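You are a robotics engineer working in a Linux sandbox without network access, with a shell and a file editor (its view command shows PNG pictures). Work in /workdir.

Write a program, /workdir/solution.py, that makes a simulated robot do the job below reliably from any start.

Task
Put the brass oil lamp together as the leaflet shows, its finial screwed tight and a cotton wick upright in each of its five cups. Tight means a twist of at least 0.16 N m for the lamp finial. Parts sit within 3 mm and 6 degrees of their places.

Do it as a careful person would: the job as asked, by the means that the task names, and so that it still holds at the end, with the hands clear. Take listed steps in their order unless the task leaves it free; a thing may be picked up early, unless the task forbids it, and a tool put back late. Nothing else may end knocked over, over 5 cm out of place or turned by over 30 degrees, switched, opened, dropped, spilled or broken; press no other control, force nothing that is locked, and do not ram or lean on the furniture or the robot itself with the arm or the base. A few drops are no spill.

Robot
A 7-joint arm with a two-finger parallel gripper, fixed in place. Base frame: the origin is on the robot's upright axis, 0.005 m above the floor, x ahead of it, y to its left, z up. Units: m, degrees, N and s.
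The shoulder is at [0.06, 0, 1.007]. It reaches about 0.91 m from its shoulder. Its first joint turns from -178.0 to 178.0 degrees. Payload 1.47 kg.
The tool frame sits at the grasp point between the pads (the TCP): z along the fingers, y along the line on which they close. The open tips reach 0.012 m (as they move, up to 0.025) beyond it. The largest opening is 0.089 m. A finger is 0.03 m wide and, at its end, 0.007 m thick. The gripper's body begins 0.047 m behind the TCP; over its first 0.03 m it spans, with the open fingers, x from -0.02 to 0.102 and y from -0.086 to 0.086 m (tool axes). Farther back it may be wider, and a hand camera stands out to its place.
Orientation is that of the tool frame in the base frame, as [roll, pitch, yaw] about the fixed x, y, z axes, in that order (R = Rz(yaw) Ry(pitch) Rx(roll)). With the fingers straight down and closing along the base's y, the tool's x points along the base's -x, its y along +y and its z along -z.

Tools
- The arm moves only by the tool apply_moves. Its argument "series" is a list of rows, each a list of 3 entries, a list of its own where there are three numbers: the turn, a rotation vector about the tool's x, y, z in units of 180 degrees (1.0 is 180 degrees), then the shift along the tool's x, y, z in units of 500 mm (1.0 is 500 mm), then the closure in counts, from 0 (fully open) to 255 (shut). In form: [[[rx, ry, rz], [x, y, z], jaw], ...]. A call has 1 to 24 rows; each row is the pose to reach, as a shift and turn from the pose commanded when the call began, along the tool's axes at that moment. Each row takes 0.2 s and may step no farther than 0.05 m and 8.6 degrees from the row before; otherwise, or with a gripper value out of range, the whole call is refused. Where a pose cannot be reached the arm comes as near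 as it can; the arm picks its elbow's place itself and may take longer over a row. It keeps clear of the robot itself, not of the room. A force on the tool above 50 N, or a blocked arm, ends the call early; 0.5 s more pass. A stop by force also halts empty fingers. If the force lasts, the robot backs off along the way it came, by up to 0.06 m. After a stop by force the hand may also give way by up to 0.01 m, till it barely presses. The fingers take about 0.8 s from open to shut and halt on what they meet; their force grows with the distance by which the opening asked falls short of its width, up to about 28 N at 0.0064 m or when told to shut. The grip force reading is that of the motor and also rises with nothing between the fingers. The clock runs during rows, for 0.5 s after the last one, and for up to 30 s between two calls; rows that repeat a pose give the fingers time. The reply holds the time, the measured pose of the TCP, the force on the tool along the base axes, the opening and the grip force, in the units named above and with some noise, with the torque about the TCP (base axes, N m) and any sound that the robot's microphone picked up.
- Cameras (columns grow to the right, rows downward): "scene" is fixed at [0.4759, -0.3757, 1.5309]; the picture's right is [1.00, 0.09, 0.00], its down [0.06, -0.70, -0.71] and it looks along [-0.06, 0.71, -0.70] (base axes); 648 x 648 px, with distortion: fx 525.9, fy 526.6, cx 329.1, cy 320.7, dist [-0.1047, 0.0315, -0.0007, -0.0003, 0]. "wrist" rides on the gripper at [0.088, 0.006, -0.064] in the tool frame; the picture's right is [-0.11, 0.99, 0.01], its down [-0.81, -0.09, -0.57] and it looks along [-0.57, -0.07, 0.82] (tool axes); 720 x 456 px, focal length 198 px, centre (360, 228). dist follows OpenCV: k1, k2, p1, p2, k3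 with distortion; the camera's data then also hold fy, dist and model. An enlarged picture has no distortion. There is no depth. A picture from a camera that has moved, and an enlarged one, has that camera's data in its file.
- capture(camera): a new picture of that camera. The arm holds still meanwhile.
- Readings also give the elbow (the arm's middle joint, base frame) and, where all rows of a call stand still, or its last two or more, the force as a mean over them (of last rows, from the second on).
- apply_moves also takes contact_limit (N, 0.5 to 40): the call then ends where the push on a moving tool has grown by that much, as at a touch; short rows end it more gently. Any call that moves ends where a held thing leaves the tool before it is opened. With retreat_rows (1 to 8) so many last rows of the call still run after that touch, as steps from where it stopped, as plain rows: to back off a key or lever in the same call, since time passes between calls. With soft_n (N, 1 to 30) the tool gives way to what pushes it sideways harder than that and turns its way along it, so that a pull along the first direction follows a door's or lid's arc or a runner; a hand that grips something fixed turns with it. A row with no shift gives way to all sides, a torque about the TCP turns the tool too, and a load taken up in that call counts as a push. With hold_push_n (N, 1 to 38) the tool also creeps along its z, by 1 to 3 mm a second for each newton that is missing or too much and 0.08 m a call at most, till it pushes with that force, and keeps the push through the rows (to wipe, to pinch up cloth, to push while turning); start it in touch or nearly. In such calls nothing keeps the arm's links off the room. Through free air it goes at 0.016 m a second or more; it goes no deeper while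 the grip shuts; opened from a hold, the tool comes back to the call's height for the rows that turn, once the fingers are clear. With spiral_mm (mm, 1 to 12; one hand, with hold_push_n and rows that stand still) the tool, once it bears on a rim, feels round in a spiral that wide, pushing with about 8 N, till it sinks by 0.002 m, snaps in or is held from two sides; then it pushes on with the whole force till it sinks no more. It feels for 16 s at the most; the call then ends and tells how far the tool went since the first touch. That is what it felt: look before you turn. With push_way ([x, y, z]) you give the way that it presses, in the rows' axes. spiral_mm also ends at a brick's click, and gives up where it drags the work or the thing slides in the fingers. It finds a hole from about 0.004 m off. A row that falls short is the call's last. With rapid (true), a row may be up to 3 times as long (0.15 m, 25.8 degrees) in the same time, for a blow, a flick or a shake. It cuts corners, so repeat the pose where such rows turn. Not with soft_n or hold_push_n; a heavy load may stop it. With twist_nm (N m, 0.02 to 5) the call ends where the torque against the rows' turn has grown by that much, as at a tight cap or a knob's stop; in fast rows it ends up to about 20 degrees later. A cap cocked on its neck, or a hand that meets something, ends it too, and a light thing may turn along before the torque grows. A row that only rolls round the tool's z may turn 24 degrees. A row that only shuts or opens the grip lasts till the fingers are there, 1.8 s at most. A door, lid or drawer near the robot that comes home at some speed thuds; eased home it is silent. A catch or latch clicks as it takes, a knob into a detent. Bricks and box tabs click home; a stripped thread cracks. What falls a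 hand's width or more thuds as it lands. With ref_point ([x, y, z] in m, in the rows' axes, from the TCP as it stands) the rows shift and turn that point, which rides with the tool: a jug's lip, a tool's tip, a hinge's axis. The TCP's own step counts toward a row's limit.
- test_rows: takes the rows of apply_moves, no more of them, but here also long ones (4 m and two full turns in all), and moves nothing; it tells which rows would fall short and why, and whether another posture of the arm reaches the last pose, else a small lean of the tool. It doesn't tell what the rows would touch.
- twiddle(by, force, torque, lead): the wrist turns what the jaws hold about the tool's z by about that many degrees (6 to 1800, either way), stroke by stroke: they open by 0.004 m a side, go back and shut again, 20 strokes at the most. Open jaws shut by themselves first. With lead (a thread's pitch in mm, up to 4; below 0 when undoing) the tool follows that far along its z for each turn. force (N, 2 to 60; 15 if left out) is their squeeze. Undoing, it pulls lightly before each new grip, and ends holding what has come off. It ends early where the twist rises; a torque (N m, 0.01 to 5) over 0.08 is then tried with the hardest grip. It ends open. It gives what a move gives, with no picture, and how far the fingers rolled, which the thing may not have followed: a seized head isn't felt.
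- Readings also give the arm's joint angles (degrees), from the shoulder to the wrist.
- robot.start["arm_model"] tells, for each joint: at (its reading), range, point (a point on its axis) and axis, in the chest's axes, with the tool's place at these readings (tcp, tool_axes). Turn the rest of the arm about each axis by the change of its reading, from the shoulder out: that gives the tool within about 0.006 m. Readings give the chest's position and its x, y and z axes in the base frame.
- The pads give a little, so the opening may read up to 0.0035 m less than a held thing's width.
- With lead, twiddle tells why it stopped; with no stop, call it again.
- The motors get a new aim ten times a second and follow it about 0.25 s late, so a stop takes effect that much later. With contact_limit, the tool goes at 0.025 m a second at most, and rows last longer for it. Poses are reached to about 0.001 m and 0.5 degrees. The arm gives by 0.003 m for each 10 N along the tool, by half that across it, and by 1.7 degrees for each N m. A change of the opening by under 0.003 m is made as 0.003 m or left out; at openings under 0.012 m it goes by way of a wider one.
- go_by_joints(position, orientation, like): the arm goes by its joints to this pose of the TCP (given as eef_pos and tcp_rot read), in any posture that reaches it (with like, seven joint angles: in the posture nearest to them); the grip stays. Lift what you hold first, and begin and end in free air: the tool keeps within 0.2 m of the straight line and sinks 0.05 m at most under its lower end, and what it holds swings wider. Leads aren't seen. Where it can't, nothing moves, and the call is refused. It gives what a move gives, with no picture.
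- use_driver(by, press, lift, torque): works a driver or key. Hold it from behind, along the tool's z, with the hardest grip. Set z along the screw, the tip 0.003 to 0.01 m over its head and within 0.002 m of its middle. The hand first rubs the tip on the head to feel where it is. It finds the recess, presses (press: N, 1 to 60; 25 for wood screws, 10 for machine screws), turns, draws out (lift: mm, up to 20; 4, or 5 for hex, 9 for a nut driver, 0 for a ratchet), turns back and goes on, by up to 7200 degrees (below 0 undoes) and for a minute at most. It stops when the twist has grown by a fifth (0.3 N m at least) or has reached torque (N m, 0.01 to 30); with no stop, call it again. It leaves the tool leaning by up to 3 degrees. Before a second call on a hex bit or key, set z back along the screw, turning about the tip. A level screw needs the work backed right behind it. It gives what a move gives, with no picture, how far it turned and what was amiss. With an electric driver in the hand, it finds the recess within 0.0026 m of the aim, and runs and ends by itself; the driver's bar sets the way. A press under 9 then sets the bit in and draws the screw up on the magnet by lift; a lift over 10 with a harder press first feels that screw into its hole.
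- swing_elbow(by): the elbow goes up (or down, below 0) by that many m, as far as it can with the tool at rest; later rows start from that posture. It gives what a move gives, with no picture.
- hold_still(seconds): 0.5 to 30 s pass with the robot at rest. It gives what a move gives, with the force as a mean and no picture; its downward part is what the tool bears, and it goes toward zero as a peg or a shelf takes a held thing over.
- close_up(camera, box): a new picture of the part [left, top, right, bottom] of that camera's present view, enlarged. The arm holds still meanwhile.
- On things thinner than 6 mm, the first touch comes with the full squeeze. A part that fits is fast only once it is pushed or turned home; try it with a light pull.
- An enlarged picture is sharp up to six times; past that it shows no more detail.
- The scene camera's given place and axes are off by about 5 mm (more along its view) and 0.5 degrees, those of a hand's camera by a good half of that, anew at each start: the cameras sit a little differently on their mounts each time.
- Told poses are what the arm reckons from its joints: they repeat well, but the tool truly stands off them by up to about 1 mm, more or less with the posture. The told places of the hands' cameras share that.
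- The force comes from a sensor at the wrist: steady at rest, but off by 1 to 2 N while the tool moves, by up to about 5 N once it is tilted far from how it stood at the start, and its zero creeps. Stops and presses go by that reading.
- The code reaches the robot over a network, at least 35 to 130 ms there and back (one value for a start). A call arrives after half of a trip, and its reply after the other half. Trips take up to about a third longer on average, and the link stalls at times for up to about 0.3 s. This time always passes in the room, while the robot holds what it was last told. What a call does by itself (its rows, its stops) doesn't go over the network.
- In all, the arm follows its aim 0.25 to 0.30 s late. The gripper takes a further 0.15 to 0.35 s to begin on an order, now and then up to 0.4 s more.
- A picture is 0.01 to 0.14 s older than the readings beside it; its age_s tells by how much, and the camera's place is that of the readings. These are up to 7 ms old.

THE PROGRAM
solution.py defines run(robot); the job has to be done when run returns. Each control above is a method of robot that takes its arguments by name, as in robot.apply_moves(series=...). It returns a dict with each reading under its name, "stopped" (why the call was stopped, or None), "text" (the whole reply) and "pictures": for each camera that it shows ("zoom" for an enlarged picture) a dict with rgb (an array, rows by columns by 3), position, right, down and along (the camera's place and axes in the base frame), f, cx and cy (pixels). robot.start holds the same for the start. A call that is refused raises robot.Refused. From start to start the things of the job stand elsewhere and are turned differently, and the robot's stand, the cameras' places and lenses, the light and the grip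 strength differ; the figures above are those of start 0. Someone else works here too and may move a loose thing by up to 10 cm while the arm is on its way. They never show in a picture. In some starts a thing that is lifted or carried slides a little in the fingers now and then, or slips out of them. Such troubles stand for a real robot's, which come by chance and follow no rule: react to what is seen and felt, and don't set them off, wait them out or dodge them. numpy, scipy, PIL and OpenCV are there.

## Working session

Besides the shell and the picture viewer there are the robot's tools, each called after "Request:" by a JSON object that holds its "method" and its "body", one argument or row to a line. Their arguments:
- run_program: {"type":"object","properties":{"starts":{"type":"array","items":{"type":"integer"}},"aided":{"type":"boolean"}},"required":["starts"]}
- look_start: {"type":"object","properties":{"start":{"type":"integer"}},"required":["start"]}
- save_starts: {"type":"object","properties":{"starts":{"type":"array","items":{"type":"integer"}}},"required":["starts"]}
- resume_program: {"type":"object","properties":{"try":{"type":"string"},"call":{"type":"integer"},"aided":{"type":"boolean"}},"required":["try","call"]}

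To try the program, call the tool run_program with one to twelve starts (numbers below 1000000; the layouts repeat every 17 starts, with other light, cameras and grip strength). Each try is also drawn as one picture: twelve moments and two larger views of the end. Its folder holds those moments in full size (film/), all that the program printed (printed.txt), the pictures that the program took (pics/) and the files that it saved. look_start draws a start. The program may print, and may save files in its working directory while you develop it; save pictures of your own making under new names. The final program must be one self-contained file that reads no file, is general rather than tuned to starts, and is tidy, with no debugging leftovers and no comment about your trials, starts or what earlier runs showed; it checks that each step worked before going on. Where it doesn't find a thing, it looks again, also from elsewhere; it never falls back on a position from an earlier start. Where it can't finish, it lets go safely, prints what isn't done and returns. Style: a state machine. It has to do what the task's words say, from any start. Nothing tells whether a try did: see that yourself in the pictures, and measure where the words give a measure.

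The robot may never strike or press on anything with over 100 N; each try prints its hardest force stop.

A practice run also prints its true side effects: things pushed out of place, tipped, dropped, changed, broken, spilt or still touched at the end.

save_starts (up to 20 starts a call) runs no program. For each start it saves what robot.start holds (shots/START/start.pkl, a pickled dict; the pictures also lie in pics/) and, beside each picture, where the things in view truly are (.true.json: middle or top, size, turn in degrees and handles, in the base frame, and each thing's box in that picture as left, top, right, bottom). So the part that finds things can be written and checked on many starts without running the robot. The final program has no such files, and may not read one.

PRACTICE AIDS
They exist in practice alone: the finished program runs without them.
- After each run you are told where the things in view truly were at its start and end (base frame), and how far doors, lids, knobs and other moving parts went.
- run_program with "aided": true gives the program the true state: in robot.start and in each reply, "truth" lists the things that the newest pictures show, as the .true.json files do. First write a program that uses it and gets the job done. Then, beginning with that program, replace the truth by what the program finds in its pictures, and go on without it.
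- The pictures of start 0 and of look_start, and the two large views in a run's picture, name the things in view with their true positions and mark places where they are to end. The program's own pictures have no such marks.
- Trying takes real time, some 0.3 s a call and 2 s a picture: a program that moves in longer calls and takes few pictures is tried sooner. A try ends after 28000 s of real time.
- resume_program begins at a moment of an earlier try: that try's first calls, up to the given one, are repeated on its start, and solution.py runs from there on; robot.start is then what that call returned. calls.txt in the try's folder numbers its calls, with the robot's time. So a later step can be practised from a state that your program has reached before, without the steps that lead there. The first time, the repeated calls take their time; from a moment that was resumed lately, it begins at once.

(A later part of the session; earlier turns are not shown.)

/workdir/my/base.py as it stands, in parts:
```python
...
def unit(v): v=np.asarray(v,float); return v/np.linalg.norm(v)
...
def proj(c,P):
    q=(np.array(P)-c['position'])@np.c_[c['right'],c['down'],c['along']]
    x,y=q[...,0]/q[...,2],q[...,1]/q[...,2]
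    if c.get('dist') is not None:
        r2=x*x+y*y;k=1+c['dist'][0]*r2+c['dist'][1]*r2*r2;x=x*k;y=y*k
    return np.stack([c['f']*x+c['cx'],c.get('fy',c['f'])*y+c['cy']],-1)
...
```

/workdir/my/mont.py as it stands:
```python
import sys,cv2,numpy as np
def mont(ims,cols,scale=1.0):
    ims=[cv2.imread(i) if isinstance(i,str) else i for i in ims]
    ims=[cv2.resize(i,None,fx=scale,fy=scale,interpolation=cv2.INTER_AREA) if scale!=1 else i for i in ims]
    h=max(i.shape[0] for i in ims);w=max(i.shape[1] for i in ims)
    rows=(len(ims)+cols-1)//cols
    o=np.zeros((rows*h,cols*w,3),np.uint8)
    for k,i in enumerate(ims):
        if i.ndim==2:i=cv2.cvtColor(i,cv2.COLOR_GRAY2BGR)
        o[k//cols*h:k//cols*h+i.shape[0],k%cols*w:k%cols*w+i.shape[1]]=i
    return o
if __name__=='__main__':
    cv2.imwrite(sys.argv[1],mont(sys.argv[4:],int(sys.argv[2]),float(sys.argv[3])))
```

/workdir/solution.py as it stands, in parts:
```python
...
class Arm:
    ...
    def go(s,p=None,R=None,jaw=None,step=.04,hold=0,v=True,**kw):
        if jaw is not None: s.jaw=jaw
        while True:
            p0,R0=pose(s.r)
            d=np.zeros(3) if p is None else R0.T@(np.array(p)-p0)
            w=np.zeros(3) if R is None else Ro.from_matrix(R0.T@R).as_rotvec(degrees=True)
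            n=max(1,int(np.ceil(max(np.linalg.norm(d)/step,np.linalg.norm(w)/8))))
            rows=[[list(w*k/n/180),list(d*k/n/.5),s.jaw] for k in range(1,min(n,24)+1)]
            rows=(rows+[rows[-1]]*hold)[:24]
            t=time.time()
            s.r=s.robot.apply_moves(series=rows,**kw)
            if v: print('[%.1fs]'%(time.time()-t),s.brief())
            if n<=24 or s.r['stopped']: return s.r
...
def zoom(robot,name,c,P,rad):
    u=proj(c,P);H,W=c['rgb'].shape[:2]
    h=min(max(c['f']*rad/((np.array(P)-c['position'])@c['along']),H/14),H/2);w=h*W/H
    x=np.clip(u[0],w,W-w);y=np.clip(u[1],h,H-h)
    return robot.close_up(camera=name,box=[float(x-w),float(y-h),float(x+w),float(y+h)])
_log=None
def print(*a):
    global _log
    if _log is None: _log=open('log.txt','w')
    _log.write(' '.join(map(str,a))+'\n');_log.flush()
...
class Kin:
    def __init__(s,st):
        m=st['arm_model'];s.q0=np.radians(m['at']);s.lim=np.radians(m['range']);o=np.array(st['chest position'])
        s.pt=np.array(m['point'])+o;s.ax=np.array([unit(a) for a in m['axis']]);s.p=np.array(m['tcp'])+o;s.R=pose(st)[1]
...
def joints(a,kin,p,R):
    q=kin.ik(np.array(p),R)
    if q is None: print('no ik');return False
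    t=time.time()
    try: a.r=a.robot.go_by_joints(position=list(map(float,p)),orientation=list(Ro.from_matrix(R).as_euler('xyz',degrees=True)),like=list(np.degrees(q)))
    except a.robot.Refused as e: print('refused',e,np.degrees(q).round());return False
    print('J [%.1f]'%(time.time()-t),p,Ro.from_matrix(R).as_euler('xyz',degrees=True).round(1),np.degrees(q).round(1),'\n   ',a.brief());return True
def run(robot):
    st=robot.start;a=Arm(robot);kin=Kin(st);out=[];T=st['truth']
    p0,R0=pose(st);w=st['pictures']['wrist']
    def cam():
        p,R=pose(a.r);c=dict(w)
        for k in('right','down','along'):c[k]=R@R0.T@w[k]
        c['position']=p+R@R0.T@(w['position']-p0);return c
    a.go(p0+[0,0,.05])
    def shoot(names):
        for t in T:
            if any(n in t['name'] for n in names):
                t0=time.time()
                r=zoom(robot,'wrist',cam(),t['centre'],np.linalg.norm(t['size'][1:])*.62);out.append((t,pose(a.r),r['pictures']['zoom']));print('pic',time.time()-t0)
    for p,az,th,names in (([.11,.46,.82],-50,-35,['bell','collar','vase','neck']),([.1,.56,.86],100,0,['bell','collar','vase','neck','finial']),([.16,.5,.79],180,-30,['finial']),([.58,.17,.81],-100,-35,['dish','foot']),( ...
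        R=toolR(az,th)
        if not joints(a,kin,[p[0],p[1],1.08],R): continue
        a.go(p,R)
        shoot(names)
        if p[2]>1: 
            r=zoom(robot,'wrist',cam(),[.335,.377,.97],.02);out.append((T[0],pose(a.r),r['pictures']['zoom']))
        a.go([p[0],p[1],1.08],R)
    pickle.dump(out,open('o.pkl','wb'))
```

```bash
cd /workdir; grep -v ^pic runs/004_start0/log.txt | sed -E 's/ \| contact_force.*grip_force: [0-9.]+//; s/\| joints allow.*//' | cut -c1-260; grep ^pic runs/004_start0/log.txt | head -3; python3 -c "
import sys;sys.path.insert(0,'my')
import pickle,cv2
from mont import mont
o=pickle.load(open('runs/004_start0/o.pkl','rb'))
ims=[cv2.putText(x[2]['rgb'][:,100:620,::-1].copy(),str(i),(5,40),0,1.3,(0,0,255),2) for i,x in enumerate(o)]
cv2.imwrite('my/a.png',mont(ims,6,.6))"
```

```text
[0.6s] time: 1.0 | eef_pos: [0.0185, 0.3567, 1.1156] | tcp_rot: [180.0, 0.0, 180.0] | joint angles: [95.8, -22.2, 0.6, 114.4, 0.3, 87.8, -83.6] 
J [2.6] [0.11, 0.46, 1.08] [180.  35. -50.] [ 71.7 -18.4   0.  126.3  35.4  57.4 106.1] 
    time: 5.6 | eef_pos: [0.1104, 0.4603, 1.0802] | tcp_rot: [179.8, 34.9, -50.2] | joint angles: [68.7, -18.3, 2.5, 126.0, 36.2, 58.1, 105.6]
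[1.7s] time: 7.6 | eef_pos: [0.1101, 0.4602, 0.8199] | tcp_rot: [-179.6, 35.1, -49.6] | joint angles: [71.4, 7.4, 6.7, 140.6, 72.9, 27.3, 62.2] 
[1.3s] time: 10.2 | eef_pos: [0.1111, 0.4607, 1.0793] | tcp_rot: [179.8, 34.8, -50.2] | joint angles: [69.5, -18.2, 1.8, 126.0, 35.8, 57.9, 105.9] 
J [1.7] [0.1, 0.56, 1.08] [180.   0. 100.] [ 85.9  17.6   0.   75.9  -0.   86.5 -14. ] 
    time: 13.4 | eef_pos: [0.1006, 0.5601, 1.0803] | tcp_rot: [180.0, 0.1, 100.1] | joint angles: [81.8, 17.8, 5.2, 75.7, -1.6, 86.7, -13.3]
[1.5s] time: 15.2 | eef_pos: [0.0997, 0.5607, 0.86] | tcp_rot: [180.0, 0.0, 100.0] | joint angles: [82.6, 24.0, 3.8, 103.4, -2.0, 52.6, -12.7] 
[1.1s] time: 17.7 | eef_pos: [0.0999, 0.5589, 1.0789] | tcp_rot: [-179.9, 0.1, 100.0] | joint angles: [84.1, 17.5, 2.3, 76.3, -0.7, 86.4, -13.7] 
J [1.2] [0.16, 0.5, 1.08] [180.  30. 180.] [ 91.9   4.1   0.   98.1 -30.4  80.4 -82.1] 
    time: 19.9 | eef_pos: [0.16, 0.4995, 1.0795] | tcp_rot: [179.7, 30.1, -179.9] | joint angles: [83.3, 3.9, 9.1, 98.5, -31.2, 80.2, -81.7]
[1.7s] time: 22.1 | eef_pos: [0.1596, 0.4991, 0.7909] | tcp_rot: [-179.9, 30.2, -179.9] | joint angles: [87.7, 24.3, 0.9, 118.8, -45.0, 45.9, -56.9] 
[1.3s] time: 24.4 | eef_pos: [0.1621, 0.5007, 1.0793] | tcp_rot: [-179.5, 29.5, 180.0] | joint angles: [84.0, 4.8, 8.0, 97.2, -30.5, 81.1, -82.2] 
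J [2.5] [0.58, 0.17, 1.08] [-180.   35. -100.] [  5.4   3.7   0.  101.8  36.4  68.6  93.5] 
    time: 28.7 | eef_pos: [0.5803, 0.1698, 1.0796] | tcp_rot: [-179.9, 35.2, -99.8] | joint angles: [5.9, 3.7, -0.6, 101.8, 36.7, 68.5, 93.2]
[1.7s] time: 30.7 | eef_pos: [0.5795, 0.1693, 0.8107] | tcp_rot: [-179.9, 34.8, -100.1] | joint angles: [5.8, 23.6, 3.6, 118.5, 54.9, 39.2, 65.0] 
[1.2s] time: 32.9 | eef_pos: [0.5799, 0.1695, 1.0796] | tcp_rot: [179.7, 34.8, -100.2] | joint angles: [6.0, 3.8, -0.6, 101.6, 36.3, 68.9, 93.8] 
J [1.3] [0.55, 0.14, 1.08] [180.  35. -20.] [  6.9  43.5   0.   36.8  19.7 130.   35.5] 
    time: 35.0 | eef_pos: [0.5506, 0.1399, 1.0808] | tcp_rot: [179.8, 34.9, -20.3] | joint angles: [6.5, 44.0, 0.8, 35.8, 19.4, 130.3, 36.2]
[2.2s] time: 38.0 | eef_pos: [0.5496, 0.1403, 0.7994] | tcp_rot: [-179.7, 35.0, -19.6] | joint angles: [9.0, 44.3, -0.7, 81.6, 16.4, 85.9, 22.2] 
[1.7s] time: 41.7 | eef_pos: [0.5505, 0.1415, 1.0792] | tcp_rot: [-180.0, 35.2, -20.0] | joint angles: [6.3, 44.2, 1.8, 35.9, 18.9, 130.2, 36.3] 
J [1.8] [0.6, 0.2, 1.08] [180. -15.  20.] [20.4  6.9  0.  94.7 -0.1 63.4  0.4] 
    time: 44.0 | eef_pos: [0.5996, 0.2002, 1.0791] | tcp_rot: [-179.9, -14.9, 20.0] | joint angles: [16.8, 7.0, 3.9, 94.7, -0.6, 63.5, 0.7]
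[1.1s] time: 45.8 | eef_pos: [0.6008, 0.1996, 0.8707] | tcp_rot: [-180.0, -15.0, 20.0] | joint angles: [19.9, 17.5, 0.4, 116.4, -0.4, 31.1, 0.6] 
[1.2s] time: 47.9 | eef_pos: [0.5994, 0.2, 1.0798] | tcp_rot: [-180.0, -15.0, 20.0] | joint angles: [19.4, 6.8, 1.1, 94.9, -0.3, 63.3, 0.6] 
J [1.8] [0.36, 0.34, 1.08] [180.  40. -50.] [ 29.1  -3.9   0.  109.6  39.3  84.8  71.6] 
    time: 50.1 | eef_pos: [0.3591, 0.3405, 1.0794] | tcp_rot: [-179.8, 39.8, -49.9] | joint angles: [23.3, -4.2, 5.8, 109.9, 39.6, 84.7, 71.4]
[0.6s] time: 51.1 | eef_pos: [0.3607, 0.3402, 1.0205] | tcp_rot: [-179.9, 40.2, -50.0] | joint angles: [23.4, -2.1, 6.3, 116.8, 40.8, 77.7, 66.1] 
[0.6s] time: 52.4 | eef_pos: [0.3605, 0.339, 1.0798] | tcp_rot: [180.0, 40.0, -50.1] | joint angles: [22.8, -4.0, 5.9, 109.7, 39.7, 85.0, 71.3] 
pic 0.9310393333435059
pic 0.9685211181640625
pic 1.0202200412750244
```

View /workdir/my/a.png

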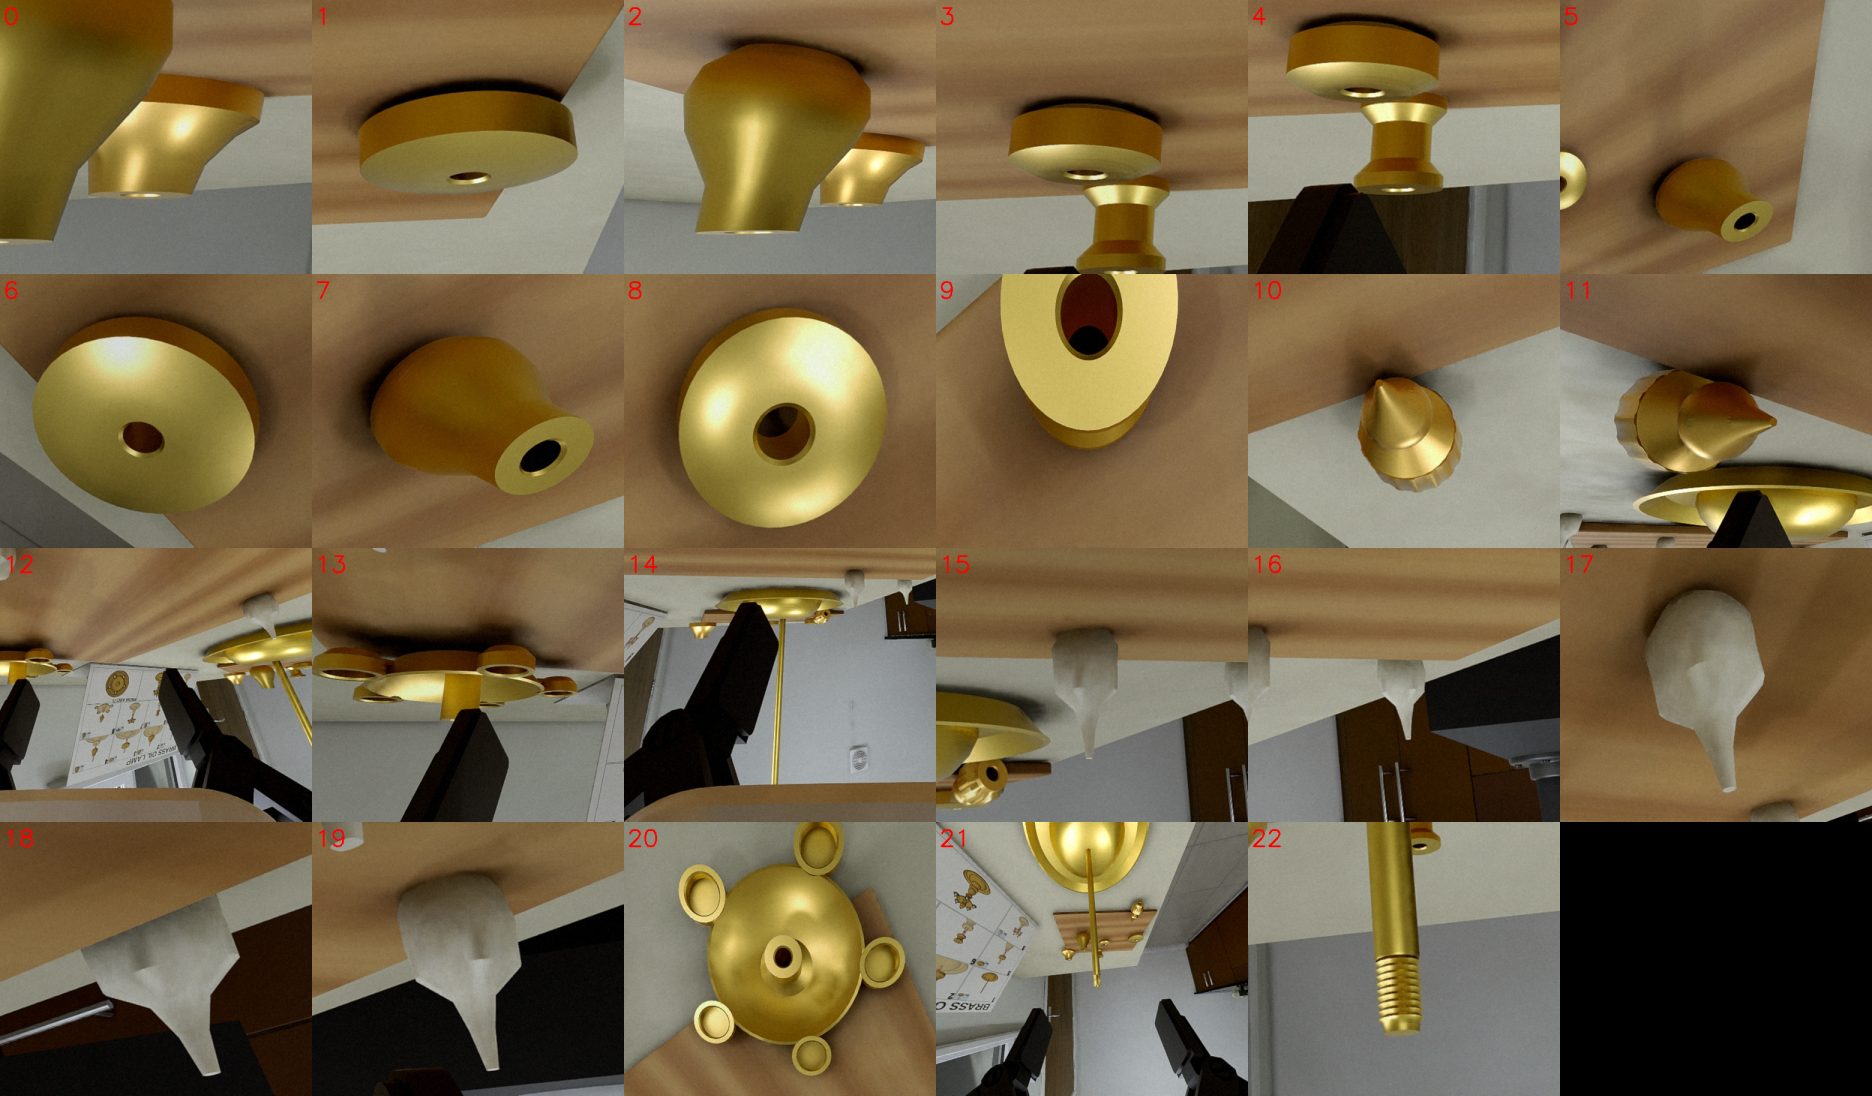

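```bash
cd /workdir; cat > my/rect.py <<'E'
import sys,json;sys.path.insert(0,'my')
from base import *
from mont import mont
o=pickle.load(open('runs/004_start0/o.pkl','rb'))
def rect(c,base,axis,h,S,g=5,N=470):
    axis=unit(axis);side=unit(np.cross(base-c['position'],axis))
    u,v=np.meshgrid(np.arange(N),np.arange(N))
    P=base+((u-N/2)/S/1000)[...,None]*side+((N/2-v)/S/1000+h/2)[...,None]*axis
    q=proj(c,P).astype(np.float32)
    im=cv2.remap(c['rgb'],q[...,0],q[...,1],cv2.INTER_LINEAR)[...,::-1].copy();im0=im.copy()
    for m in range(-100,260,g):
        x=int(N/2+m*S);y=int(N/2-(m-h*500)*S)
        cv2.line(im,(x,0),(x,N),(255,0,0) if m else (0,0,255),1);cv2.line(im,(0,y),(N,y),(255,0,0) if m else (0,0,255),1)
    im=cv2.addWeighted(im,.4,im0,.6,0)
    for m in range(-100,260,g):
        x=int(N/2+m*S);y=int(N/2-(m-h*500)*S)
        cv2.putText(im,str(m),(x,N-3),0,.4,(255,255,255),1);cv2.putText(im,str(m),(0,y),0,.4,(255,255,255),1)
    return im
ims=[]
for k,S,g in((0,7,5),(2,7,5),(3,10,5),(4,11,5),(13,3.2,10),(14,2.4,10),(19,12,2)):
    t,_,c=o[k];b=np.r_[t['centre'][:2],t['foot_top_z'][0]]
    ims.append(rect(c,b,[0,0,1],t['size'][2] if k!=14 else .08,S,g))
c=json.load(open('runs/002_start0/pics/010_zoom.json'));c={k:np.array(v) for k,v in c.items()};c['rgb']=cv2.imread('runs/002_start0/pics/010_zoom.png')[...,::-1].copy()
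a=np.radians(104);t=np.radians(76);ax=np.array([np.cos(a)*np.sin(t),np.sin(a)*np.sin(t),np.cos(t)])
ims.append(rect(c,np.array([.145,.439,.755])-ax*.028,ax,.056,7))
cv2.imwrite('my/a.png',mont(ims,4))
E
python3 my/rect.py
```

```text
(no output)
```

View /workdir/my/a.png

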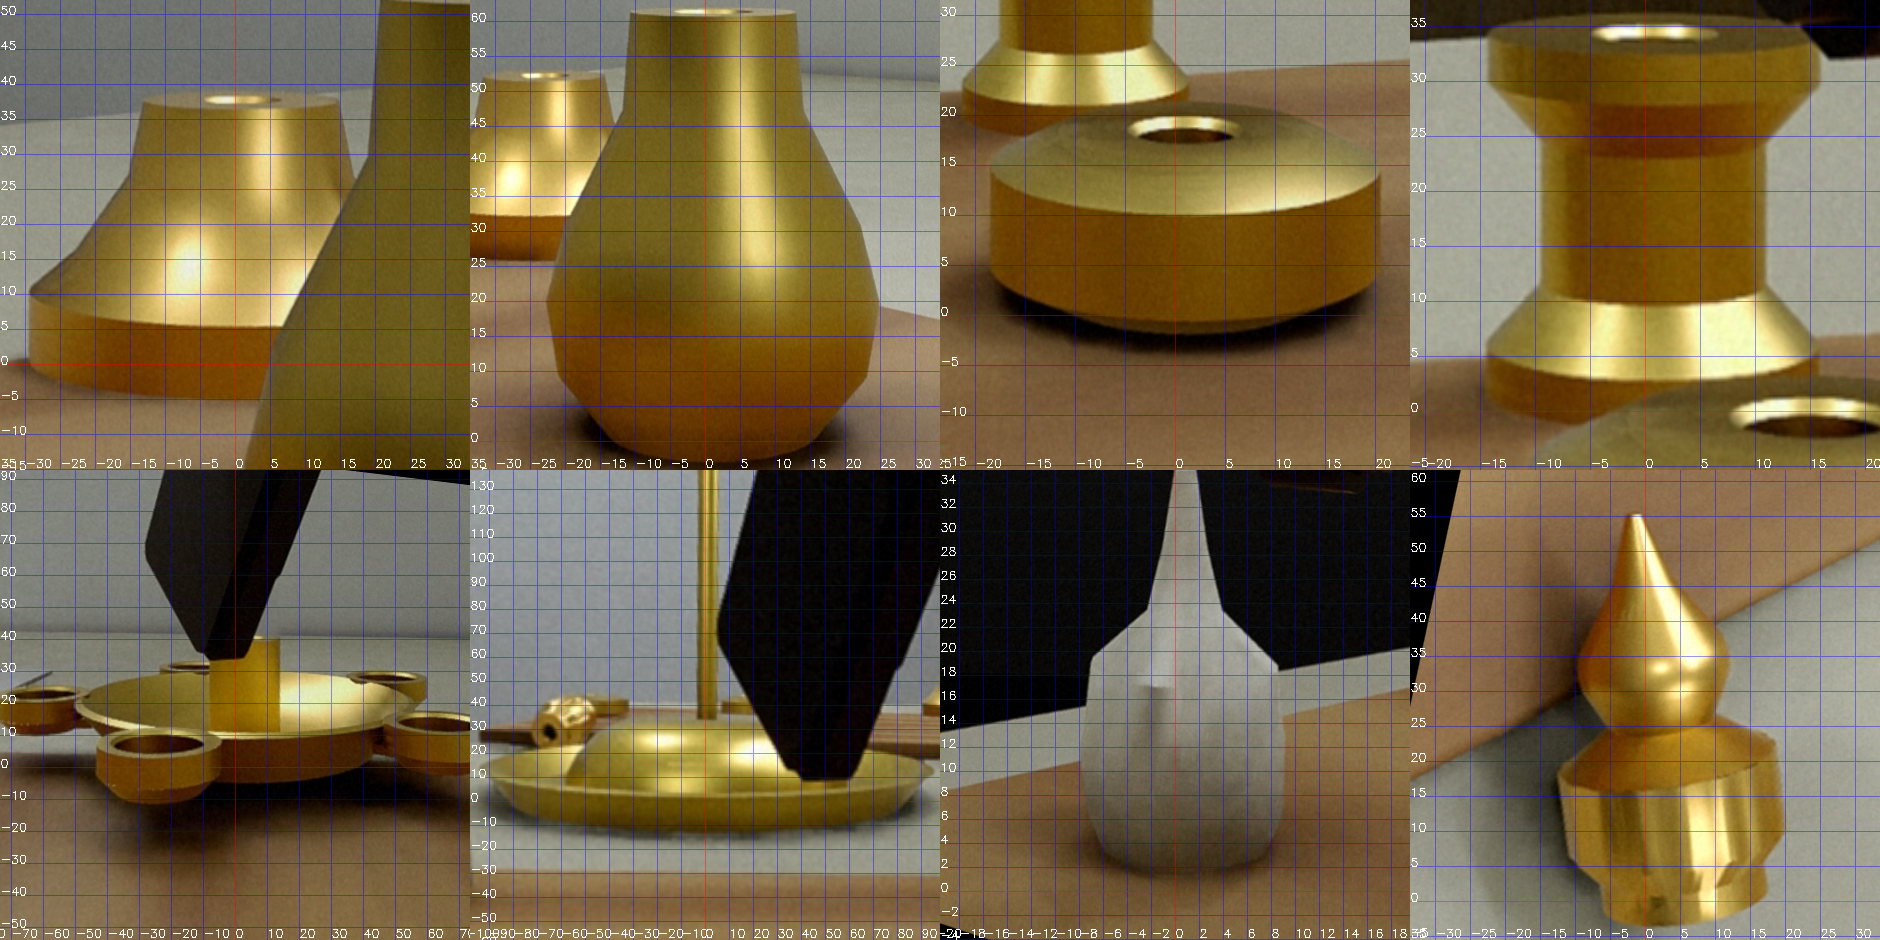

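```bash
cd /workdir; df -h . | tail -1; mkdir -p src; cat > src/a_head.py <<'E'
"""Assembles the brass oil lamp: stem parts, oil dish, finial and five wicks.

Every part is a body of revolution, so its pose is measured by fitting its outline to the
edges in enlarged pictures of the hand camera. Grips are chosen by testing a model of the
hand against all that was seen. A state machine (class Job) takes the parts one by one.
Lengths are in metres and angles in radians unless a name or comment says otherwise.
"""
import itertools
from dataclasses import dataclass, field, replace
from functools import cached_property

import cv2
import numpy as np
from scipy import ndimage
from scipy.optimize import least_squares, linear_sum_assignment
from scipy.spatial.transform import Rotation

MM = 0.001
DEG = np.pi / 180
UP = np.array([0.0, 0.0, 1.0])


# ---------------------------------------------------------------- geometry

def norm(v):
    return np.linalg.norm(v, axis=-1)


def unit(v):
    v = np.asarray(v, float)
    return v / np.maximum(norm(v), 1e-12)[..., None]


def turn(rotation_vector):
    return cv2.Rodrigues(np.asarray(rotation_vector, float))[0]


def turn_vector(matrix):
    return Rotation.from_matrix(matrix).as_rotvec()


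def angle_between(a, b):
    return float(np.arccos(np.clip(unit(a) @ unit(b), -1, 1)))


def heading(azimuth):
    return np.array([np.cos(azimuth), np.sin(azimuth), 0.0])


def swing(a, b):
    """The shortest rotation that takes direction a to direction b."""
    pivot = np.cross(a, b)
    if norm(pivot) < 1e-9:
        pivot = np.cross(a, np.roll(a, 1) + [0.3, 0.5, 0.0])
    return turn(unit(pivot) * angle_between(a, b))


def tool_axes(azimuth, lean):
    """Fingers down, camera toward azimuth; a positive lean then raises the camera."""
    x = heading(azimuth)
    return np.column_stack([x, np.cross(-UP, x), -UP]) @ turn([0, lean, 0])


@dataclass(frozen=True, eq=False)
class Pose:
    p: np.ndarray
    R: np.ndarray = field(default_factory=lambda: np.eye(3))

    def __matmul__(self, other):
        return Pose(self.p + self.R @ other.p, self.R @ other.R)

    def inverse(self):
        return Pose(-self.R.T @ self.p, self.R.T)

    def out(self, points):
        return np.asarray(points) @ self.R.T + self.p

    def into(self, points):
        return (np.asarray(points) - self.p) @ self.R

    def shifted(self, shift):
        return Pose(self.p + shift, self.R)

    def turned(self, matrix, about):
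        return Pose(about + matrix @ (self.p - about), matrix @ self.R)

    def at_height(self, z):
        return Pose(np.array([self.p[0], self.p[1], z]), self.R)

    def toward(self, other, share):
        return Pose(self.p + share * (other.p - self.p),
                    self.R @ turn(share * turn_vector(self.R.T @ other.R)))


E
cat > src/b_shapes.py <<'E'
# ---------------------------------------------------------------- shapes of the parts and the hand

class Lathe:
    """A body of revolution; its profile is a counter-clockwise list of (radius, height) in mm."""

    def __init__(self, profile, offset=(0, 0, 0)):
        self.offset = np.array(offset, float) * MM
        self.corner = np.array(profile, float) * MM
        step = np.roll(self.corner, -1, 0) - self.corner
        self.length = norm(step)
        self.along = unit(step)
        self.normal = self.along[:, ::-1] * [1, -1]
        before = np.roll(self.along, 1, 0)
        self.bend = np.arctan2(before[:, 0] * self.along[:, 1] - before[:, 1] * self.along[:, 0],
                               (before * self.along).sum(1))

    def _spun(self, profile_points, angles):
        r, z = profile_points.T
        return np.column_stack([r * np.cos(angles), r * np.sin(angles), z])

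    @staticmethod
    def _spread(counts):
        """For so many samples on each element: the element's index and the share along it."""
        index = np.repeat(np.arange(len(counts)), counts)
        return index, (np.arange(len(index)) - (np.cumsum(counts) - counts)[index] + 0.5) / counts[index]

    def edges(self, eye, spacing):
        """Points, tangents and outward normals of the rims and flanks that could show from eye."""
        eye = eye - self.offset
        reach, bearing = np.hypot(eye[0], eye[1]), np.arctan2(eye[1], eye[0])
        swell = self.normal[:, 0] * reach
        level = self.normal[:, 1] * eye[2] - (self.normal * self.corner).sum(1)

        i, share = self._spread(np.round(2 * np.pi * self.corner[:, 0] / spacing).astype(int))
        angle = 2 * np.pi * share
        after = swell[i] * np.cos(angle) + level[i]
        before = swell[i - 1] * np.cos(angle) + level[i - 1]
        keep = (((after * before < 0) & (self.bend[i] > 0))
                | ((after > 0) & (before > 0) & (abs(self.bend[i]) > 38 * DEG)))
        i, angle, after, before = i[keep], angle[keep] + bearing, after[keep], before[keep]
        blend = unit(self.normal[i] * abs(before)[:, None] + self.normal[i - 1] * abs(after)[:, None])
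        rims = (self._spun(self.corner[i], angle),
                np.column_stack([-np.sin(angle), np.cos(angle), 0 * angle]), self._spun(blend, angle))

        grazed = (swell > abs(level)) * np.round(self.length / spacing).astype(int)
        i, share = self._spread(grazed)
        angle = np.arccos(-level[i] / swell[i])
        on_flank = self.corner[i] + self.along[i] * (share * self.length[i])[:, None]
        flanks = [tuple(self._spun(v, bearing + side * angle) for v in (on_flank, self.along[i], self.normal[i]))
                  for side in (1, -1)]
        points, tangents, normals = (np.vstack(v) for v in zip(rims, *flanks))
        return points + self.offset, tangents, normals

    def crossings(self, points, rays):
        """Whether each ray meets the body ahead of its point, and whether behind it."""
        p, d = (points - self.offset)[:, :, None], rays[:, :, None]
        nr, nz = self.normal.T
        dd = d[:, 0] ** 2 + d[:, 1] ** 2
        pd = p[:, 0] * d[:, 0] + p[:, 1] * d[:, 1]
        pp = p[:, 0] ** 2 + p[:, 1] ** 2
        k, m = (self.normal * self.corner).sum(1) - nz * p[:, 2], nz * d[:, 2]
        square = nr ** 2 * (pd ** 2 - dd * pp) + 2 * pd * k * m + dd * k ** 2 + pp * m ** 2
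        root = nr * np.sqrt(np.maximum(square, 0))
        ahead = behind = False
        for side in (1, -1):
            t = (side * root - nr ** 2 * pd - k * m) / (nr ** 2 * dd - m ** 2 + 1e-15)
            r = np.sqrt(np.maximum(pp + 2 * pd * t + dd * t * t, 0)) - self.corner[:, 0]
            z = p[:, 2] + t * d[:, 2] - self.corner[:, 1]
            run = r * self.along[:, 0] + z * self.along[:, 1]
            hit = (run >= 0) & (run <= self.length) & (abs(r * nr + z * nz) < 1e-6)
            ahead, behind = ahead | (hit & (t > 0)).any(1), behind | (hit & (t < 0)).any(1)
        return ahead, behind

    def cloud(self, spacing):
        i, share = self._spread(np.floor(self.length / spacing).astype(int))
        rings = np.vstack([self.corner, self.corner[i] + self.along[i] * (share * self.length[i])[:, None]])
        i, share = self._spread(np.ceil(2 * np.pi * rings[:, 0] / spacing).astype(int))
        return self._spun(rings[i], 2 * np.pi * share) + self.offset


@dataclass(eq=False)
class Shape:
    """A kind of part at its nominal size, standing on the origin."""
    name: str
    lathes: list
    bands: tuple = ()          # where the pads may take it: (lowest, highest, diameter) in mm
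    lying_tilts: tuple = ()    # degrees from upright at which it may lie at rest
    reversible: bool = False   # alike at both ends

    @cached_property
    def cloud(self):
        return np.vstack([lathe.cloud(3 * MM) for lathe in self.lathes])

    @cached_property
    def height(self):
        return self.cloud[:, 2].max()

    @cached_property
    def radius(self):
        return norm(self.cloud[:, :2]).max()

    @cached_property
    def extent(self):
        return norm(self.cloud - UP * self.height / 2).max()


def bored(outside):
    height = outside[-1][1]
    return Lathe([(4.5, 0.8), (5.3, 0), *outside, (5.3, height), (4.5, height - 0.8)])


SEAT_HEIGHT = 31 * MM          # top of the foot's dome
ROD_RADIUS = 4 * MM
CUP_CIRCLE = 58 * MM
CUP_FLOOR = 11 * MM
CUP_RIM = 18 * MM
CUP_PLACES = np.array([CUP_CIRCLE * heading(k * 72 * DEG) for k in range(5)])

FOOT = Shape("foot", [Lathe([(0, 0), (74, 0), (86, 14), (84, 14), (72, 3), (54, 3), (50, 14), (40, 24), (28, 31),
                             (4, 31), (4, 226), (2.8, 228), (0, 228)])])
BELL = Shape("bell", [bored([(28, 0), (28, 9), (22, 14), (15, 24), (13, 34)])], ((0, 9, 56),), (90, 119, 180))
WIDE = Shape("wide collar", [bored([(16, 0), (26, 3), (26, 12), (16, 15)])], ((3, 12, 52),), (90,), True)
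VASE = Shape("vase", [bored([(14, 0), (20.5, 8), (22, 18), (19.5, 28), (12, 43), (11, 55)])],
             ((12, 22, 44),), (81, 107, 180))
NARROW = Shape("narrow collar", [bored([(11, 0), (18, 3), (18, 12), (11, 15)])], ((3, 12, 36),), (90,), True)
NECK = Shape("neck", [bored([(14, 0), (14, 4), (9.5, 9), (9.5, 21), (14, 26), (14, 30)])],
             ((0, 30, 28),), (90,), True)
DISH = Shape("oil dish",
             [bored([(22, 0), (38, 7), (47, 16), (45, 16), (36, 8), (16, 4), (9.5, 8), (9.5, 36)])]
             + [Lathe([(0, 7), (9, 7), (13, 11), (13, 18), (10, 18), (9.3, 17), (9.3, 11), (0, 11)], place / MM)
                for place in CUP_PLACES], ((16, 36, 19),))
FINIAL = Shape("finial", [Lathe([(0, 14), (4.2, 14), (4.2, 0.8), (5, 0), (11, 0), (11, 5), (14.3, 7), (14.3, 19),
                                 (6.5, 23), (9.8, 30), (9, 35), (3.8, 43), (0.8, 52), (0, 52)])],
               ((7, 19, 29),), (65, 77, 90, 108, 120))
WICK = Shape("wick", [Lathe([(0, 0), (5.6, 0), (7.2, 3), (7.7, 8.5), (7.2, 14.5), (3, 18), (1.7, 23), (0.9, 29),
                             (0, 29)])], ((3, 14.5, 15),), (75, 95, 115))
STEM = (BELL, WIDE, VASE, NARROW, NECK)


@dataclass(frozen=True, eq=False)
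class Thing:
    shape: Shape
    pose: Pose
    scale: float
    support: float = 0.0       # share of its outline that the pictures confirmed

    @property
    def axis(self):
        return self.pose.R[:, 2]

    @property
    def height(self):
        return self.shape.height * self.scale

    @property
    def extent(self):
        return self.shape.extent * self.scale

    @property
    def middle(self):
        return self.pose.p + self.axis * self.height / 2

    @property
    def top(self):
        return self.pose.p + self.axis * self.height

    @property
    def tilt(self):
        return angle_between(self.axis, UP)

    @cached_property
    def cloud(self):
        return self.pose.out(self.shape.cloud * self.scale)

    def at(self, pose):
        return replace(self, pose=pose)

    def crossings(self, points, rays):
        points, rays = self.pose.into(points) / self.scale, rays @ self.pose.R
        return np.any([lathe.crossings(points, rays) for lathe in self.shape.lathes], 0)

    def edges(self, eye, spacing):
        """Its edges in sight from eye: points, outward directions across the line of sight,
        and which of the points lie on the silhouette."""
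        local_eye = self.pose.into(eye) / self.scale
        points, tangents, normals = (np.vstack(v) for v in zip(
            *(lathe.edges(local_eye, spacing) for lathe in self.shape.lathes)))
        points, normals = self.pose.out(points * self.scale), normals @ self.pose.R.T
        rays = unit(eye - points)
        across = unit(np.cross(tangents @ self.pose.R.T, rays))
        across *= np.where((across * normals).sum(1) < 0, -1, 1)[:, None]
        hidden, backed = self.crossings(points + 0.1 * MM * normals, rays)
        return points[~hidden], across[~hidden], ~backed[~hidden]


FULL_OPENING = 0.0888
PAD_HALF_WIDTH = 15.5 * MM
PAD_LENGTH = 40 * MM


def fingertip(opening):
    """How far the fingertips reach beyond the TCP; the fingers swing on 55 mm links."""
    return np.sqrt(0.055 ** 2 - (opening / 2 - 0.0089) ** 2) - 0.030


class Hand:
    """The hand at a given opening, as boxes in the tool frame; the two pads come first."""

    def __init__(self, opening):
        gap, tip = opening / 2 / MM, fingertip(opening) / MM
        finger = [((-15.5, gap, tip - 41), (15.5, gap + 7, tip)),
                  ((-9, gap + 6, tip - 41), (9, gap + 15, tip - 7)),
                  ((-15, gap, tip - 62), (15, gap + 26, tip - 37)),
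                  ((-8, gap + 15, -88), (8, max(gap + 43, 62), tip - 55))]
        spans = [np.array(span) * [1, side, 1] for span in finger for side in (1, -1)]
        spans += [np.array(span) for span in (((-24, -58, -85), (30, 58, -47)),
                                              ((-38, -58, -190), (38, 58, -85)),
                                              ((-57, -24, -121), (-30, 24, -82)))]
        self.boxes = [(Pose(span.mean(0) * MM), abs(span[1] - span[0]) / 2 * MM) for span in spans]
        slant = turn([0, -33 * DEG, 0])
        self.boxes += [(Pose(np.array([58, 0, -107]) * MM, slant), np.array([30, 8, 6]) * MM),
                       (Pose(np.array([92.5, 0, -82]) * MM, slant), np.array([14, 16, 14]) * MM)]

    def hides(self, points, eye):
        """Which points (tool frame) the fingers or the body hide from eye."""
        hidden = np.zeros(len(points), bool)
        for pose, half in self.boxes[:9]:
            start, ray = pose.into(eye), points - eye + 1e-12
            a, b = (-half - start) / ray, (half - start) / ray
            enter, leave = np.minimum(a, b).max(1), np.maximum(a, b).min(1)
            hidden |= (enter < leave) & (enter < 1) & (leave > 0)
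        return hidden


E
cat > src/c_view.py <<'E'
# ---------------------------------------------------------------- pictures

@dataclass(frozen=True, eq=False)
class View:
    """A picture with its camera; tool and opening are set for the hand camera only."""
    rgb: np.ndarray
    pose: Pose
    focal: np.ndarray
    centre: np.ndarray
    radial: tuple = (0.0, 0.0)
    tool: Pose = None
    opening: float = FULL_OPENING
    valid: np.ndarray = None

    @staticmethod
    def of(picture):
        axes = np.column_stack([picture[k] for k in ("right", "down", "along")])
        pose = Pose(np.array(picture["position"], float), Rotation.from_matrix(axes).as_matrix())
        dist = picture.get("dist")
        return View(np.asarray(picture["rgb"], np.uint8), pose,
                    np.array([picture["f"], picture.get("fy") or picture["f"]], float),
                    np.array([picture["cx"], picture["cy"]], float) - 0.5,
                    (0.0, 0.0) if dist is None else tuple(dist[:2]))

    @property
    def size(self):
        return np.array(self.rgb.shape[1::-1])

    def _stretch(self, flat):
        r2 = np.minimum((flat ** 2).sum(-1, keepdims=True), 1.5)
        return 1 + self.radial[0] * r2 + self.radial[1] * r2 ** 2

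    def project(self, points):
        local = self.pose.into(points)
        flat = local[..., :2] / np.maximum(local[..., 2:], 1e-4)
        return flat * self._stretch(flat) * self.focal + self.centre

    def rays(self, pixels):
        flat = seen = (np.asarray(pixels, float) - self.centre) / self.focal
        for _ in range(6):
            flat = seen / self._stretch(flat)
        return unit(np.concatenate([flat, np.ones_like(flat[..., :1])], -1)) @ self.pose.R.T

    def on_level(self, pixels, z):
        rays = self.rays(pixels)
        return self.pose.p + rays * (z - self.pose.p[2]) / np.minimum(rays[..., 2:], -1e-3)

    def shows(self, points):
        pixels = self.project(points)
        inside = ((pixels > 2) & (pixels < self.size - 3)).all(1)
        if self.valid is not None:
            inside &= sample(self.valid, pixels[None])[0] > 254
        if self.tool is not None:
            inside &= ~Hand(self.opening).hides(self.tool.into(points), self.tool.into(self.pose.p))
        return inside

    def facing(self, point, radius, pixel):
        """The part round a point as a camera aimed at it would see it, with pixels of that size there."""
        sight = point - self.pose.p
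        axes = swing(self.pose.R[:, 2], unit(sight)) @ self.pose.R
        side = 2 * int(radius / pixel) + 1
        focal, centre = np.full(2, norm(sight) / pixel), np.full(2, side // 2, float)
        flat = (np.dstack(np.meshgrid(np.arange(side), np.arange(side))) - centre) / focal
        source = self.project(np.dstack([flat, np.ones((side, side))]) @ axes.T + self.pose.p)
        shrink = norm(source[side // 2, side // 2 + 1] - source[side // 2, side // 2])
        rgb = cv2.GaussianBlur(self.rgb, (0, 0), 0.4 * min(shrink, 10)) if shrink > 1.3 else self.rgb
        whole = np.full(self.rgb.shape[:2], 255, np.uint8) if self.valid is None else self.valid
        valid = cv2.erode(sample(whole, source, cv2.BORDER_CONSTANT), np.ones((5, 5), np.uint8))
        return replace(self, rgb=sample(rgb, source), pose=Pose(self.pose.p, axes), focal=focal, centre=centre,
                       radial=(0.0, 0.0), valid=valid)

    @cached_property
    def gradients(self):
        """Slopes of brightness and of two colour contrasts along columns and rows, in units of their noise."""
        r, g, b = cv2.split(np.log(cv2.GaussianBlur(self.rgb.astype(np.float32), (0, 0), 1.0) + 25))
        channels = cv2.merge([(r + g + b) / 3, (r + g) / 2 - b, r - g])
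        gx, gy = (cv2.Sobel(channels, cv2.CV_32F, *order, scale=1 / 8) for order in ((1, 0), (0, 1)))
        slopes = np.hypot(gx, gy)
        slopes = slopes[self.valid > 0] if self.valid is not None and self.valid.any() else slopes.reshape(-1, 3)
        noise = np.median(slopes[::3], 0) + np.float32(0.0012)
        return gx / noise, gy / noise


def sample(image, pixels, border=cv2.BORDER_REPLICATE):
    pixels = np.clip(pixels, -1e4, 1e4).astype(np.float32)
    if pixels.size == 0:
        return np.zeros(pixels.shape[:2] + image.shape[2:], image.dtype)
    return cv2.remap(image, pixels[..., 0], pixels[..., 1], cv2.INTER_LINEAR, borderMode=border)


def disc(diameter):
    return cv2.getStructuringElement(cv2.MORPH_ELLIPSE, (diameter, diameter))


E
cat > src/e_arm.py <<'E'
# ---------------------------------------------------------------- the arm

class Setback(Exception):
    """A step did not work out; the job looks again and retries."""


def pose_of(reading):
    return Pose(np.array(reading["eef_pos"], float),
                Rotation.from_euler("xyz", reading["tcp_rot"], degrees=True).as_matrix())


class Kinematics:
    """The arm's model, solved with the elbow kept up."""

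    def __init__(self, start):
        model, chest = start["arm_model"], np.array(start["chest position"])
        self.zero, self.limits = np.radians(model["at"]), np.radians(model["range"])
        self.points, self.axes = np.array(model["point"]) + chest, unit(model["axis"])
        self.tool = Pose(np.array(model["tcp"]) + chest, pose_of(start).R)
        self.shoulder = self.points[0]

    def bearing(self, point):
        return np.arctan2(point[1] - self.shoulder[1], point[0] - self.shoulder[0])

    def reach(self, point):
        return norm((point - self.shoulder)[..., :2])

    def forward(self, joints):
        """The tool's pose, and a point and the axis of each joint."""
        R, shift, points, axes = np.eye(3), np.zeros(3), [], []
        for point, axis, angle in zip(self.points, self.axes, joints - self.zero):
            points.append(R @ point + shift)
            axes.append(R @ axis)
            R = R @ turn(axis * angle)
            shift = points[-1] - R @ point
        return Pose(shift, R) @ self.tool, np.array(points), np.array(axes)

    def solve(self, goal, joints):
        """Joint angles near the given ones that reach goal, or None."""
        joints, free = joints.copy(), np.array([1, 1, 0, 1, 1, 1, 1.0])
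        for _ in range(40):
            tool, points, axes = self.forward(joints)
            error = np.concatenate([goal.p - tool.p, 0.3 * cv2.Rodrigues(goal.R @ tool.R.T)[0].ravel()])
            if norm(error) < 0.3 * MM:
                return joints
            jacobian = np.hstack([np.cross(axes, tool.p - points), 0.3 * axes]).T * free
            damping = (1e-5 + 0.05 * error @ error) * np.eye(6)
            step = jacobian.T @ np.linalg.solve(jacobian @ jacobian.T + damping, error)
            joints += step * min(1, 0.6 / abs(step).max())
            joints[:6] = np.clip(joints[:6], self.limits[:6, 0] + 4 * DEG, self.limits[:6, 1] - 4 * DEG)
        return None

    def postures(self, goal):
        """The different sets of joint angles that reach goal, the most relaxed first."""
        found = []
        for roll, bend in ((0, 60), (80, 50), (-80, 50), (0, -40)):
            seed = np.radians([0, 15, 0, 100, roll, bend, 0])
            seed[0] = self.bearing(goal.p - 0.25 * goal.R[:, 2])
            x = self.forward(seed)[0].R.T @ goal.R[:, 0]
            seed[6] = np.arctan2(x[1], x[0])
            joints = self.solve(goal, seed)
            if joints is not None:
                joints[6] = (joints[6] + np.pi) % (2 * np.pi) - np.pi
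                if self.allows(joints) and all(abs(joints - other).max() > 5 * DEG for other in found):
                    found.append(joints)
        return sorted(found, key=self.strain)

    @staticmethod
    def allows(joints):
        return abs(joints[6]) < 165 * DEG and abs(joints[4]) < 160 * DEG and 30 * DEG < joints[3] < 168 * DEG

    @staticmethod
    def strain(joints):
        """Grows as the wrist nears its limits or the arm is stretched out or folded up."""
        degrees = np.degrees(joints)
        return ((degrees[4] / 130) ** 4 + (degrees[6] / 130) ** 4 + (max(0, 55 - degrees[3]) / 25) ** 2
                + (max(0, degrees[3] - 145) / 15) ** 2 + (max(0, 25 - degrees[5]) / 50) ** 0.5)


class Arm:
    """Moves the robot to poses in the base frame and takes pictures."""

    def __init__(self, robot):
        self.robot, self.reading = robot, robot.start
        self.model = Kinematics(robot.start)
        self.aim, self.jaw = self.pose, 0
        self.lens = View.of(robot.start["pictures"]["wrist"])
        self.told_mount = self.pose.inverse() @ self.lens.pose
        self.mount_error = Pose(np.zeros(3))

    @property
    def pose(self):
        return pose_of(self.reading)

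    @property
    def joints(self):
        return np.radians(self.reading["joint angles"])

    @property
    def opening(self):
        return self.reading["opening"]

    @property
    def mount(self):
        return self.told_mount @ self.mount_error

    def call(self, control, **arguments):
        try:
            reply = getattr(self.robot, control)(**arguments)
        except self.robot.Refused as refusal:
            raise Setback(f"{control} was refused: {refusal}") from refusal
        if "eef_pos" in reply:
            self.reading = {**self.reading, **reply}
        return reply

    def rows(self, poses):
        steps = [self.aim.inverse() @ pose for pose in poses]
        return [[(turn_vector(step.R) / np.pi).tolist(), (step.p / 0.5).tolist(), self.jaw] for step in steps]

    def follow(self, poses, **options):
        """Runs through the poses, one a row. Returns False if a touch ended the move."""
        for first in range(0, len(poses), 24):
            batch = poses[first:first + 24]
            reply = self.call("apply_moves", series=self.rows(batch), **options)
            short = "out of reach" in reply["text"]
            self.aim = self.pose if reply["stopped"] or short or "hold_push_n" in options else batch[-1]
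            if reply["stopped"]:
                return False
            if short:
                raise Setback("a pose is out of reach")
        return True

    def line(self, goal, speed):
        count = max(norm(goal.p - self.aim.p) / (0.2 * speed), norm(turn_vector(self.aim.R.T @ goal.R)) / (7 * DEG))
        count = int(count) + 1
        return [self.aim.toward(goal, (k + 1) / count) for k in range(count)]

    def move(self, goal, speed=0.18):
        if not self.follow(self.line(goal, speed) + [goal]):
            raise Setback("the arm met something")

    def feel(self, goal, force, speed=0.025):
        """Moves slowly toward goal; returns False if it touched something first."""
        return self.follow(self.line(goal, speed), contact_limit=force)

    def swing_to(self, goal, joints):
        reply = self.call("go_by_joints", position=goal.p.tolist(), like=np.degrees(joints).tolist(),
                          orientation=Rotation.from_matrix(goal.R).as_euler("xyz", degrees=True).tolist())
        self.aim = self.pose if reply["stopped"] else goal
        if reply["stopped"]:
            raise Setback("the arm met something")

    def set_opening(self, opening):
        self.jaw = int(np.clip(round(255 * (1 - opening / FULL_OPENING)), 0, 255))
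        self.follow([self.aim])

    def rest(self):
        """Waits for a moment; returns the mean force on the tool."""
        reply = self.call("hold_still", seconds=0.5)
        return np.array(reply.get("mean force", reply["contact_force"]))

    def hand_view(self, picture):
        view = View.of(picture)
        return replace(view, pose=view.pose @ self.mount_error, tool=view.pose @ self.told_mount.inverse(),
                       opening=self.opening)

    def photograph(self, points, margin):
        """An enlarged picture of the hand camera that holds the points with a margin round them."""
        lens = replace(self.lens, pose=self.pose @ self.mount)
        around = unit([step for step in itertools.product((-1, 0, 1), repeat=3) if any(step)])
        pixels = lens.project((np.reshape(points, (-1, 1, 3)) + margin * around).reshape(-1, 3))
        low, high = np.clip([pixels.min(0), pixels.max(0)], 0, lens.size)
        half = lens.size / 2 * np.clip(((high - low) / lens.size).max(), 1 / 6, 1)
        if half[0] > 0.47 * lens.size[0]:
            return self.hand_view(self.call("capture", camera="wrist")["pictures"]["wrist"])
        middle = np.clip((low + high) / 2, half, lens.size - half)
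        box = np.concatenate([middle - half, middle + half]).round().astype(int).tolist()
        return self.hand_view(self.call("close_up", camera="wrist", box=box)["pictures"]["zoom"])

    def viewpoint(self, eye, target, azimuth=None):
        """The tool's pose that puts the camera at eye with the target clear of the fingers."""
        azimuth = self.model.bearing(eye) if azimuth is None else azimuth
        sight = target - eye
        R = tool_axes(azimuth, 17 * DEG + np.arctan2(sight @ heading(azimuth), -sight[2]))
        return Pose(eye - R @ self.mount.p, R)


E
cat > my/collect.py <<'E'
import pickle,time
def run(robot):
    log=open('log.txt','w')
    arm=Arm(robot);T=robot.start['truth'];K=arm.model;out=[];allT={}
    foot=[t for t in T if 'foot' in t['name']][0];F=np.r_[foot['centre'][:2],foot['foot_top_z'][0]];tip=np.r_[F[:2],foot['foot_top_z'][1]]
    def go(pose):
        q=K.postures(pose)
        if not q: print('noik',pose.p,file=log);return False
        try: arm.swing_to(pose,q[0])
        except Setback as e: print(e,file=log);return False
        a=arm.pose;arm.rest();b=arm.pose
        print('go',np.degrees(q[0]).round(),arm.reading['joint angles'],((a.p-pose.p)*1000).round(1),((b.p-pose.p)*1000).round(1),file=log);return True
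    def shot(tag,pts,m):
        b=arm.pose
        v=arm.photograph(pts,m)
        for t in arm.reading.get('truth',[]):
            if 'wick' not in t['name'] or 'board' in t['name']: allT[t['name']]=t
        out.append((tag,dict(png=cv2.imencode('.png',v.rgb)[1],pose=(v.pose.p,v.pose.R),focal=v.focal,centre=v.centre,tool=(v.tool.p,v.tool.R),opening=v.opening)))
        print(tag,((v.tool.p-b.p)*1000).round(1),file=log)
    arm.move(arm.pose.at_height(1.12))
    b=K.bearing(F);rad=heading(b);tan=heading(b+np.pi/2)
    ring=np.array([F+.09*heading(a) for a in np.arange(8)*np.pi/4]+[tip])
    for eye,az in ((F+UP*.46-rad*.06,b),(F+UP*.36+tan*.2,b+np.pi/2),(F+UP*.36-tan*.2,b-np.pi/2),(F+UP*.42+tan*.16,b-np.pi/2)):
        if go(arm.viewpoint(eye,F+UP*.1,az)):
            shot('foot',ring[:8],.02);shot('tip',tip-UP*.015,.03)
    for side in (1,0,-1):
        c=K.shoulder*[1,1,0]+.52*heading(b+side*38*DEG)+UP*F[2]
        if go(arm.viewpoint(c+UP*.56-.03*heading(b+side*38*DEG),c)):
            shot('wide%d'%side,c,1.)
            for dr in(-.15,.15): shot('tile%d'%side,[c+dr*heading(b+side*38*DEG)+dd*heading(b+side*38*DEG) for dd in (-.18,.18)],.01)
    L=F+rad*.25+UP*.12
    for side in(1,-1):
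        if go(arm.viewpoint(F+UP*.42-rad*.02+side*.12*tan,L)): shot('leaf',L,.25)
    for grp in (['bell','collar','vase','neck','finial'],['dish','cotton']):
        G=[(i,t) for i,t in enumerate(T) if any(n in t['name'] for n in grp)]
        c=np.mean([t['centre'] for i,t in G],0);bb=K.bearing(c)
        for side in (1,-1):
            eye=K.shoulder*[1,1,0]+np.clip(K.reach(c),.42,.6)*heading(bb)+side*.14*heading(bb+np.pi/2)+UP*(F[2]+.42)
            if go(arm.viewpoint(eye,c)):
                for i,t in G: shot(i,np.array(t['centre']),.09 if 'dish' in t['name'] else .055)
    pickle.dump(dict(views=out,truth=T,more=allT,scene=robot.start['pictures']['scene'],mount=(arm.told_mount.p,arm.told_mount.R)),open('o.pkl','wb'))
    print(arm.reading['text'],list(robot.capture(camera='wrist')),file=log);log.close()
E
cat src/a_head.py src/b_shapes.py src/c_view.py src/e_arm.py my/collect.py > solution.py
```

```text
/dev/vda        252G  1.5G   80G   2% /
```

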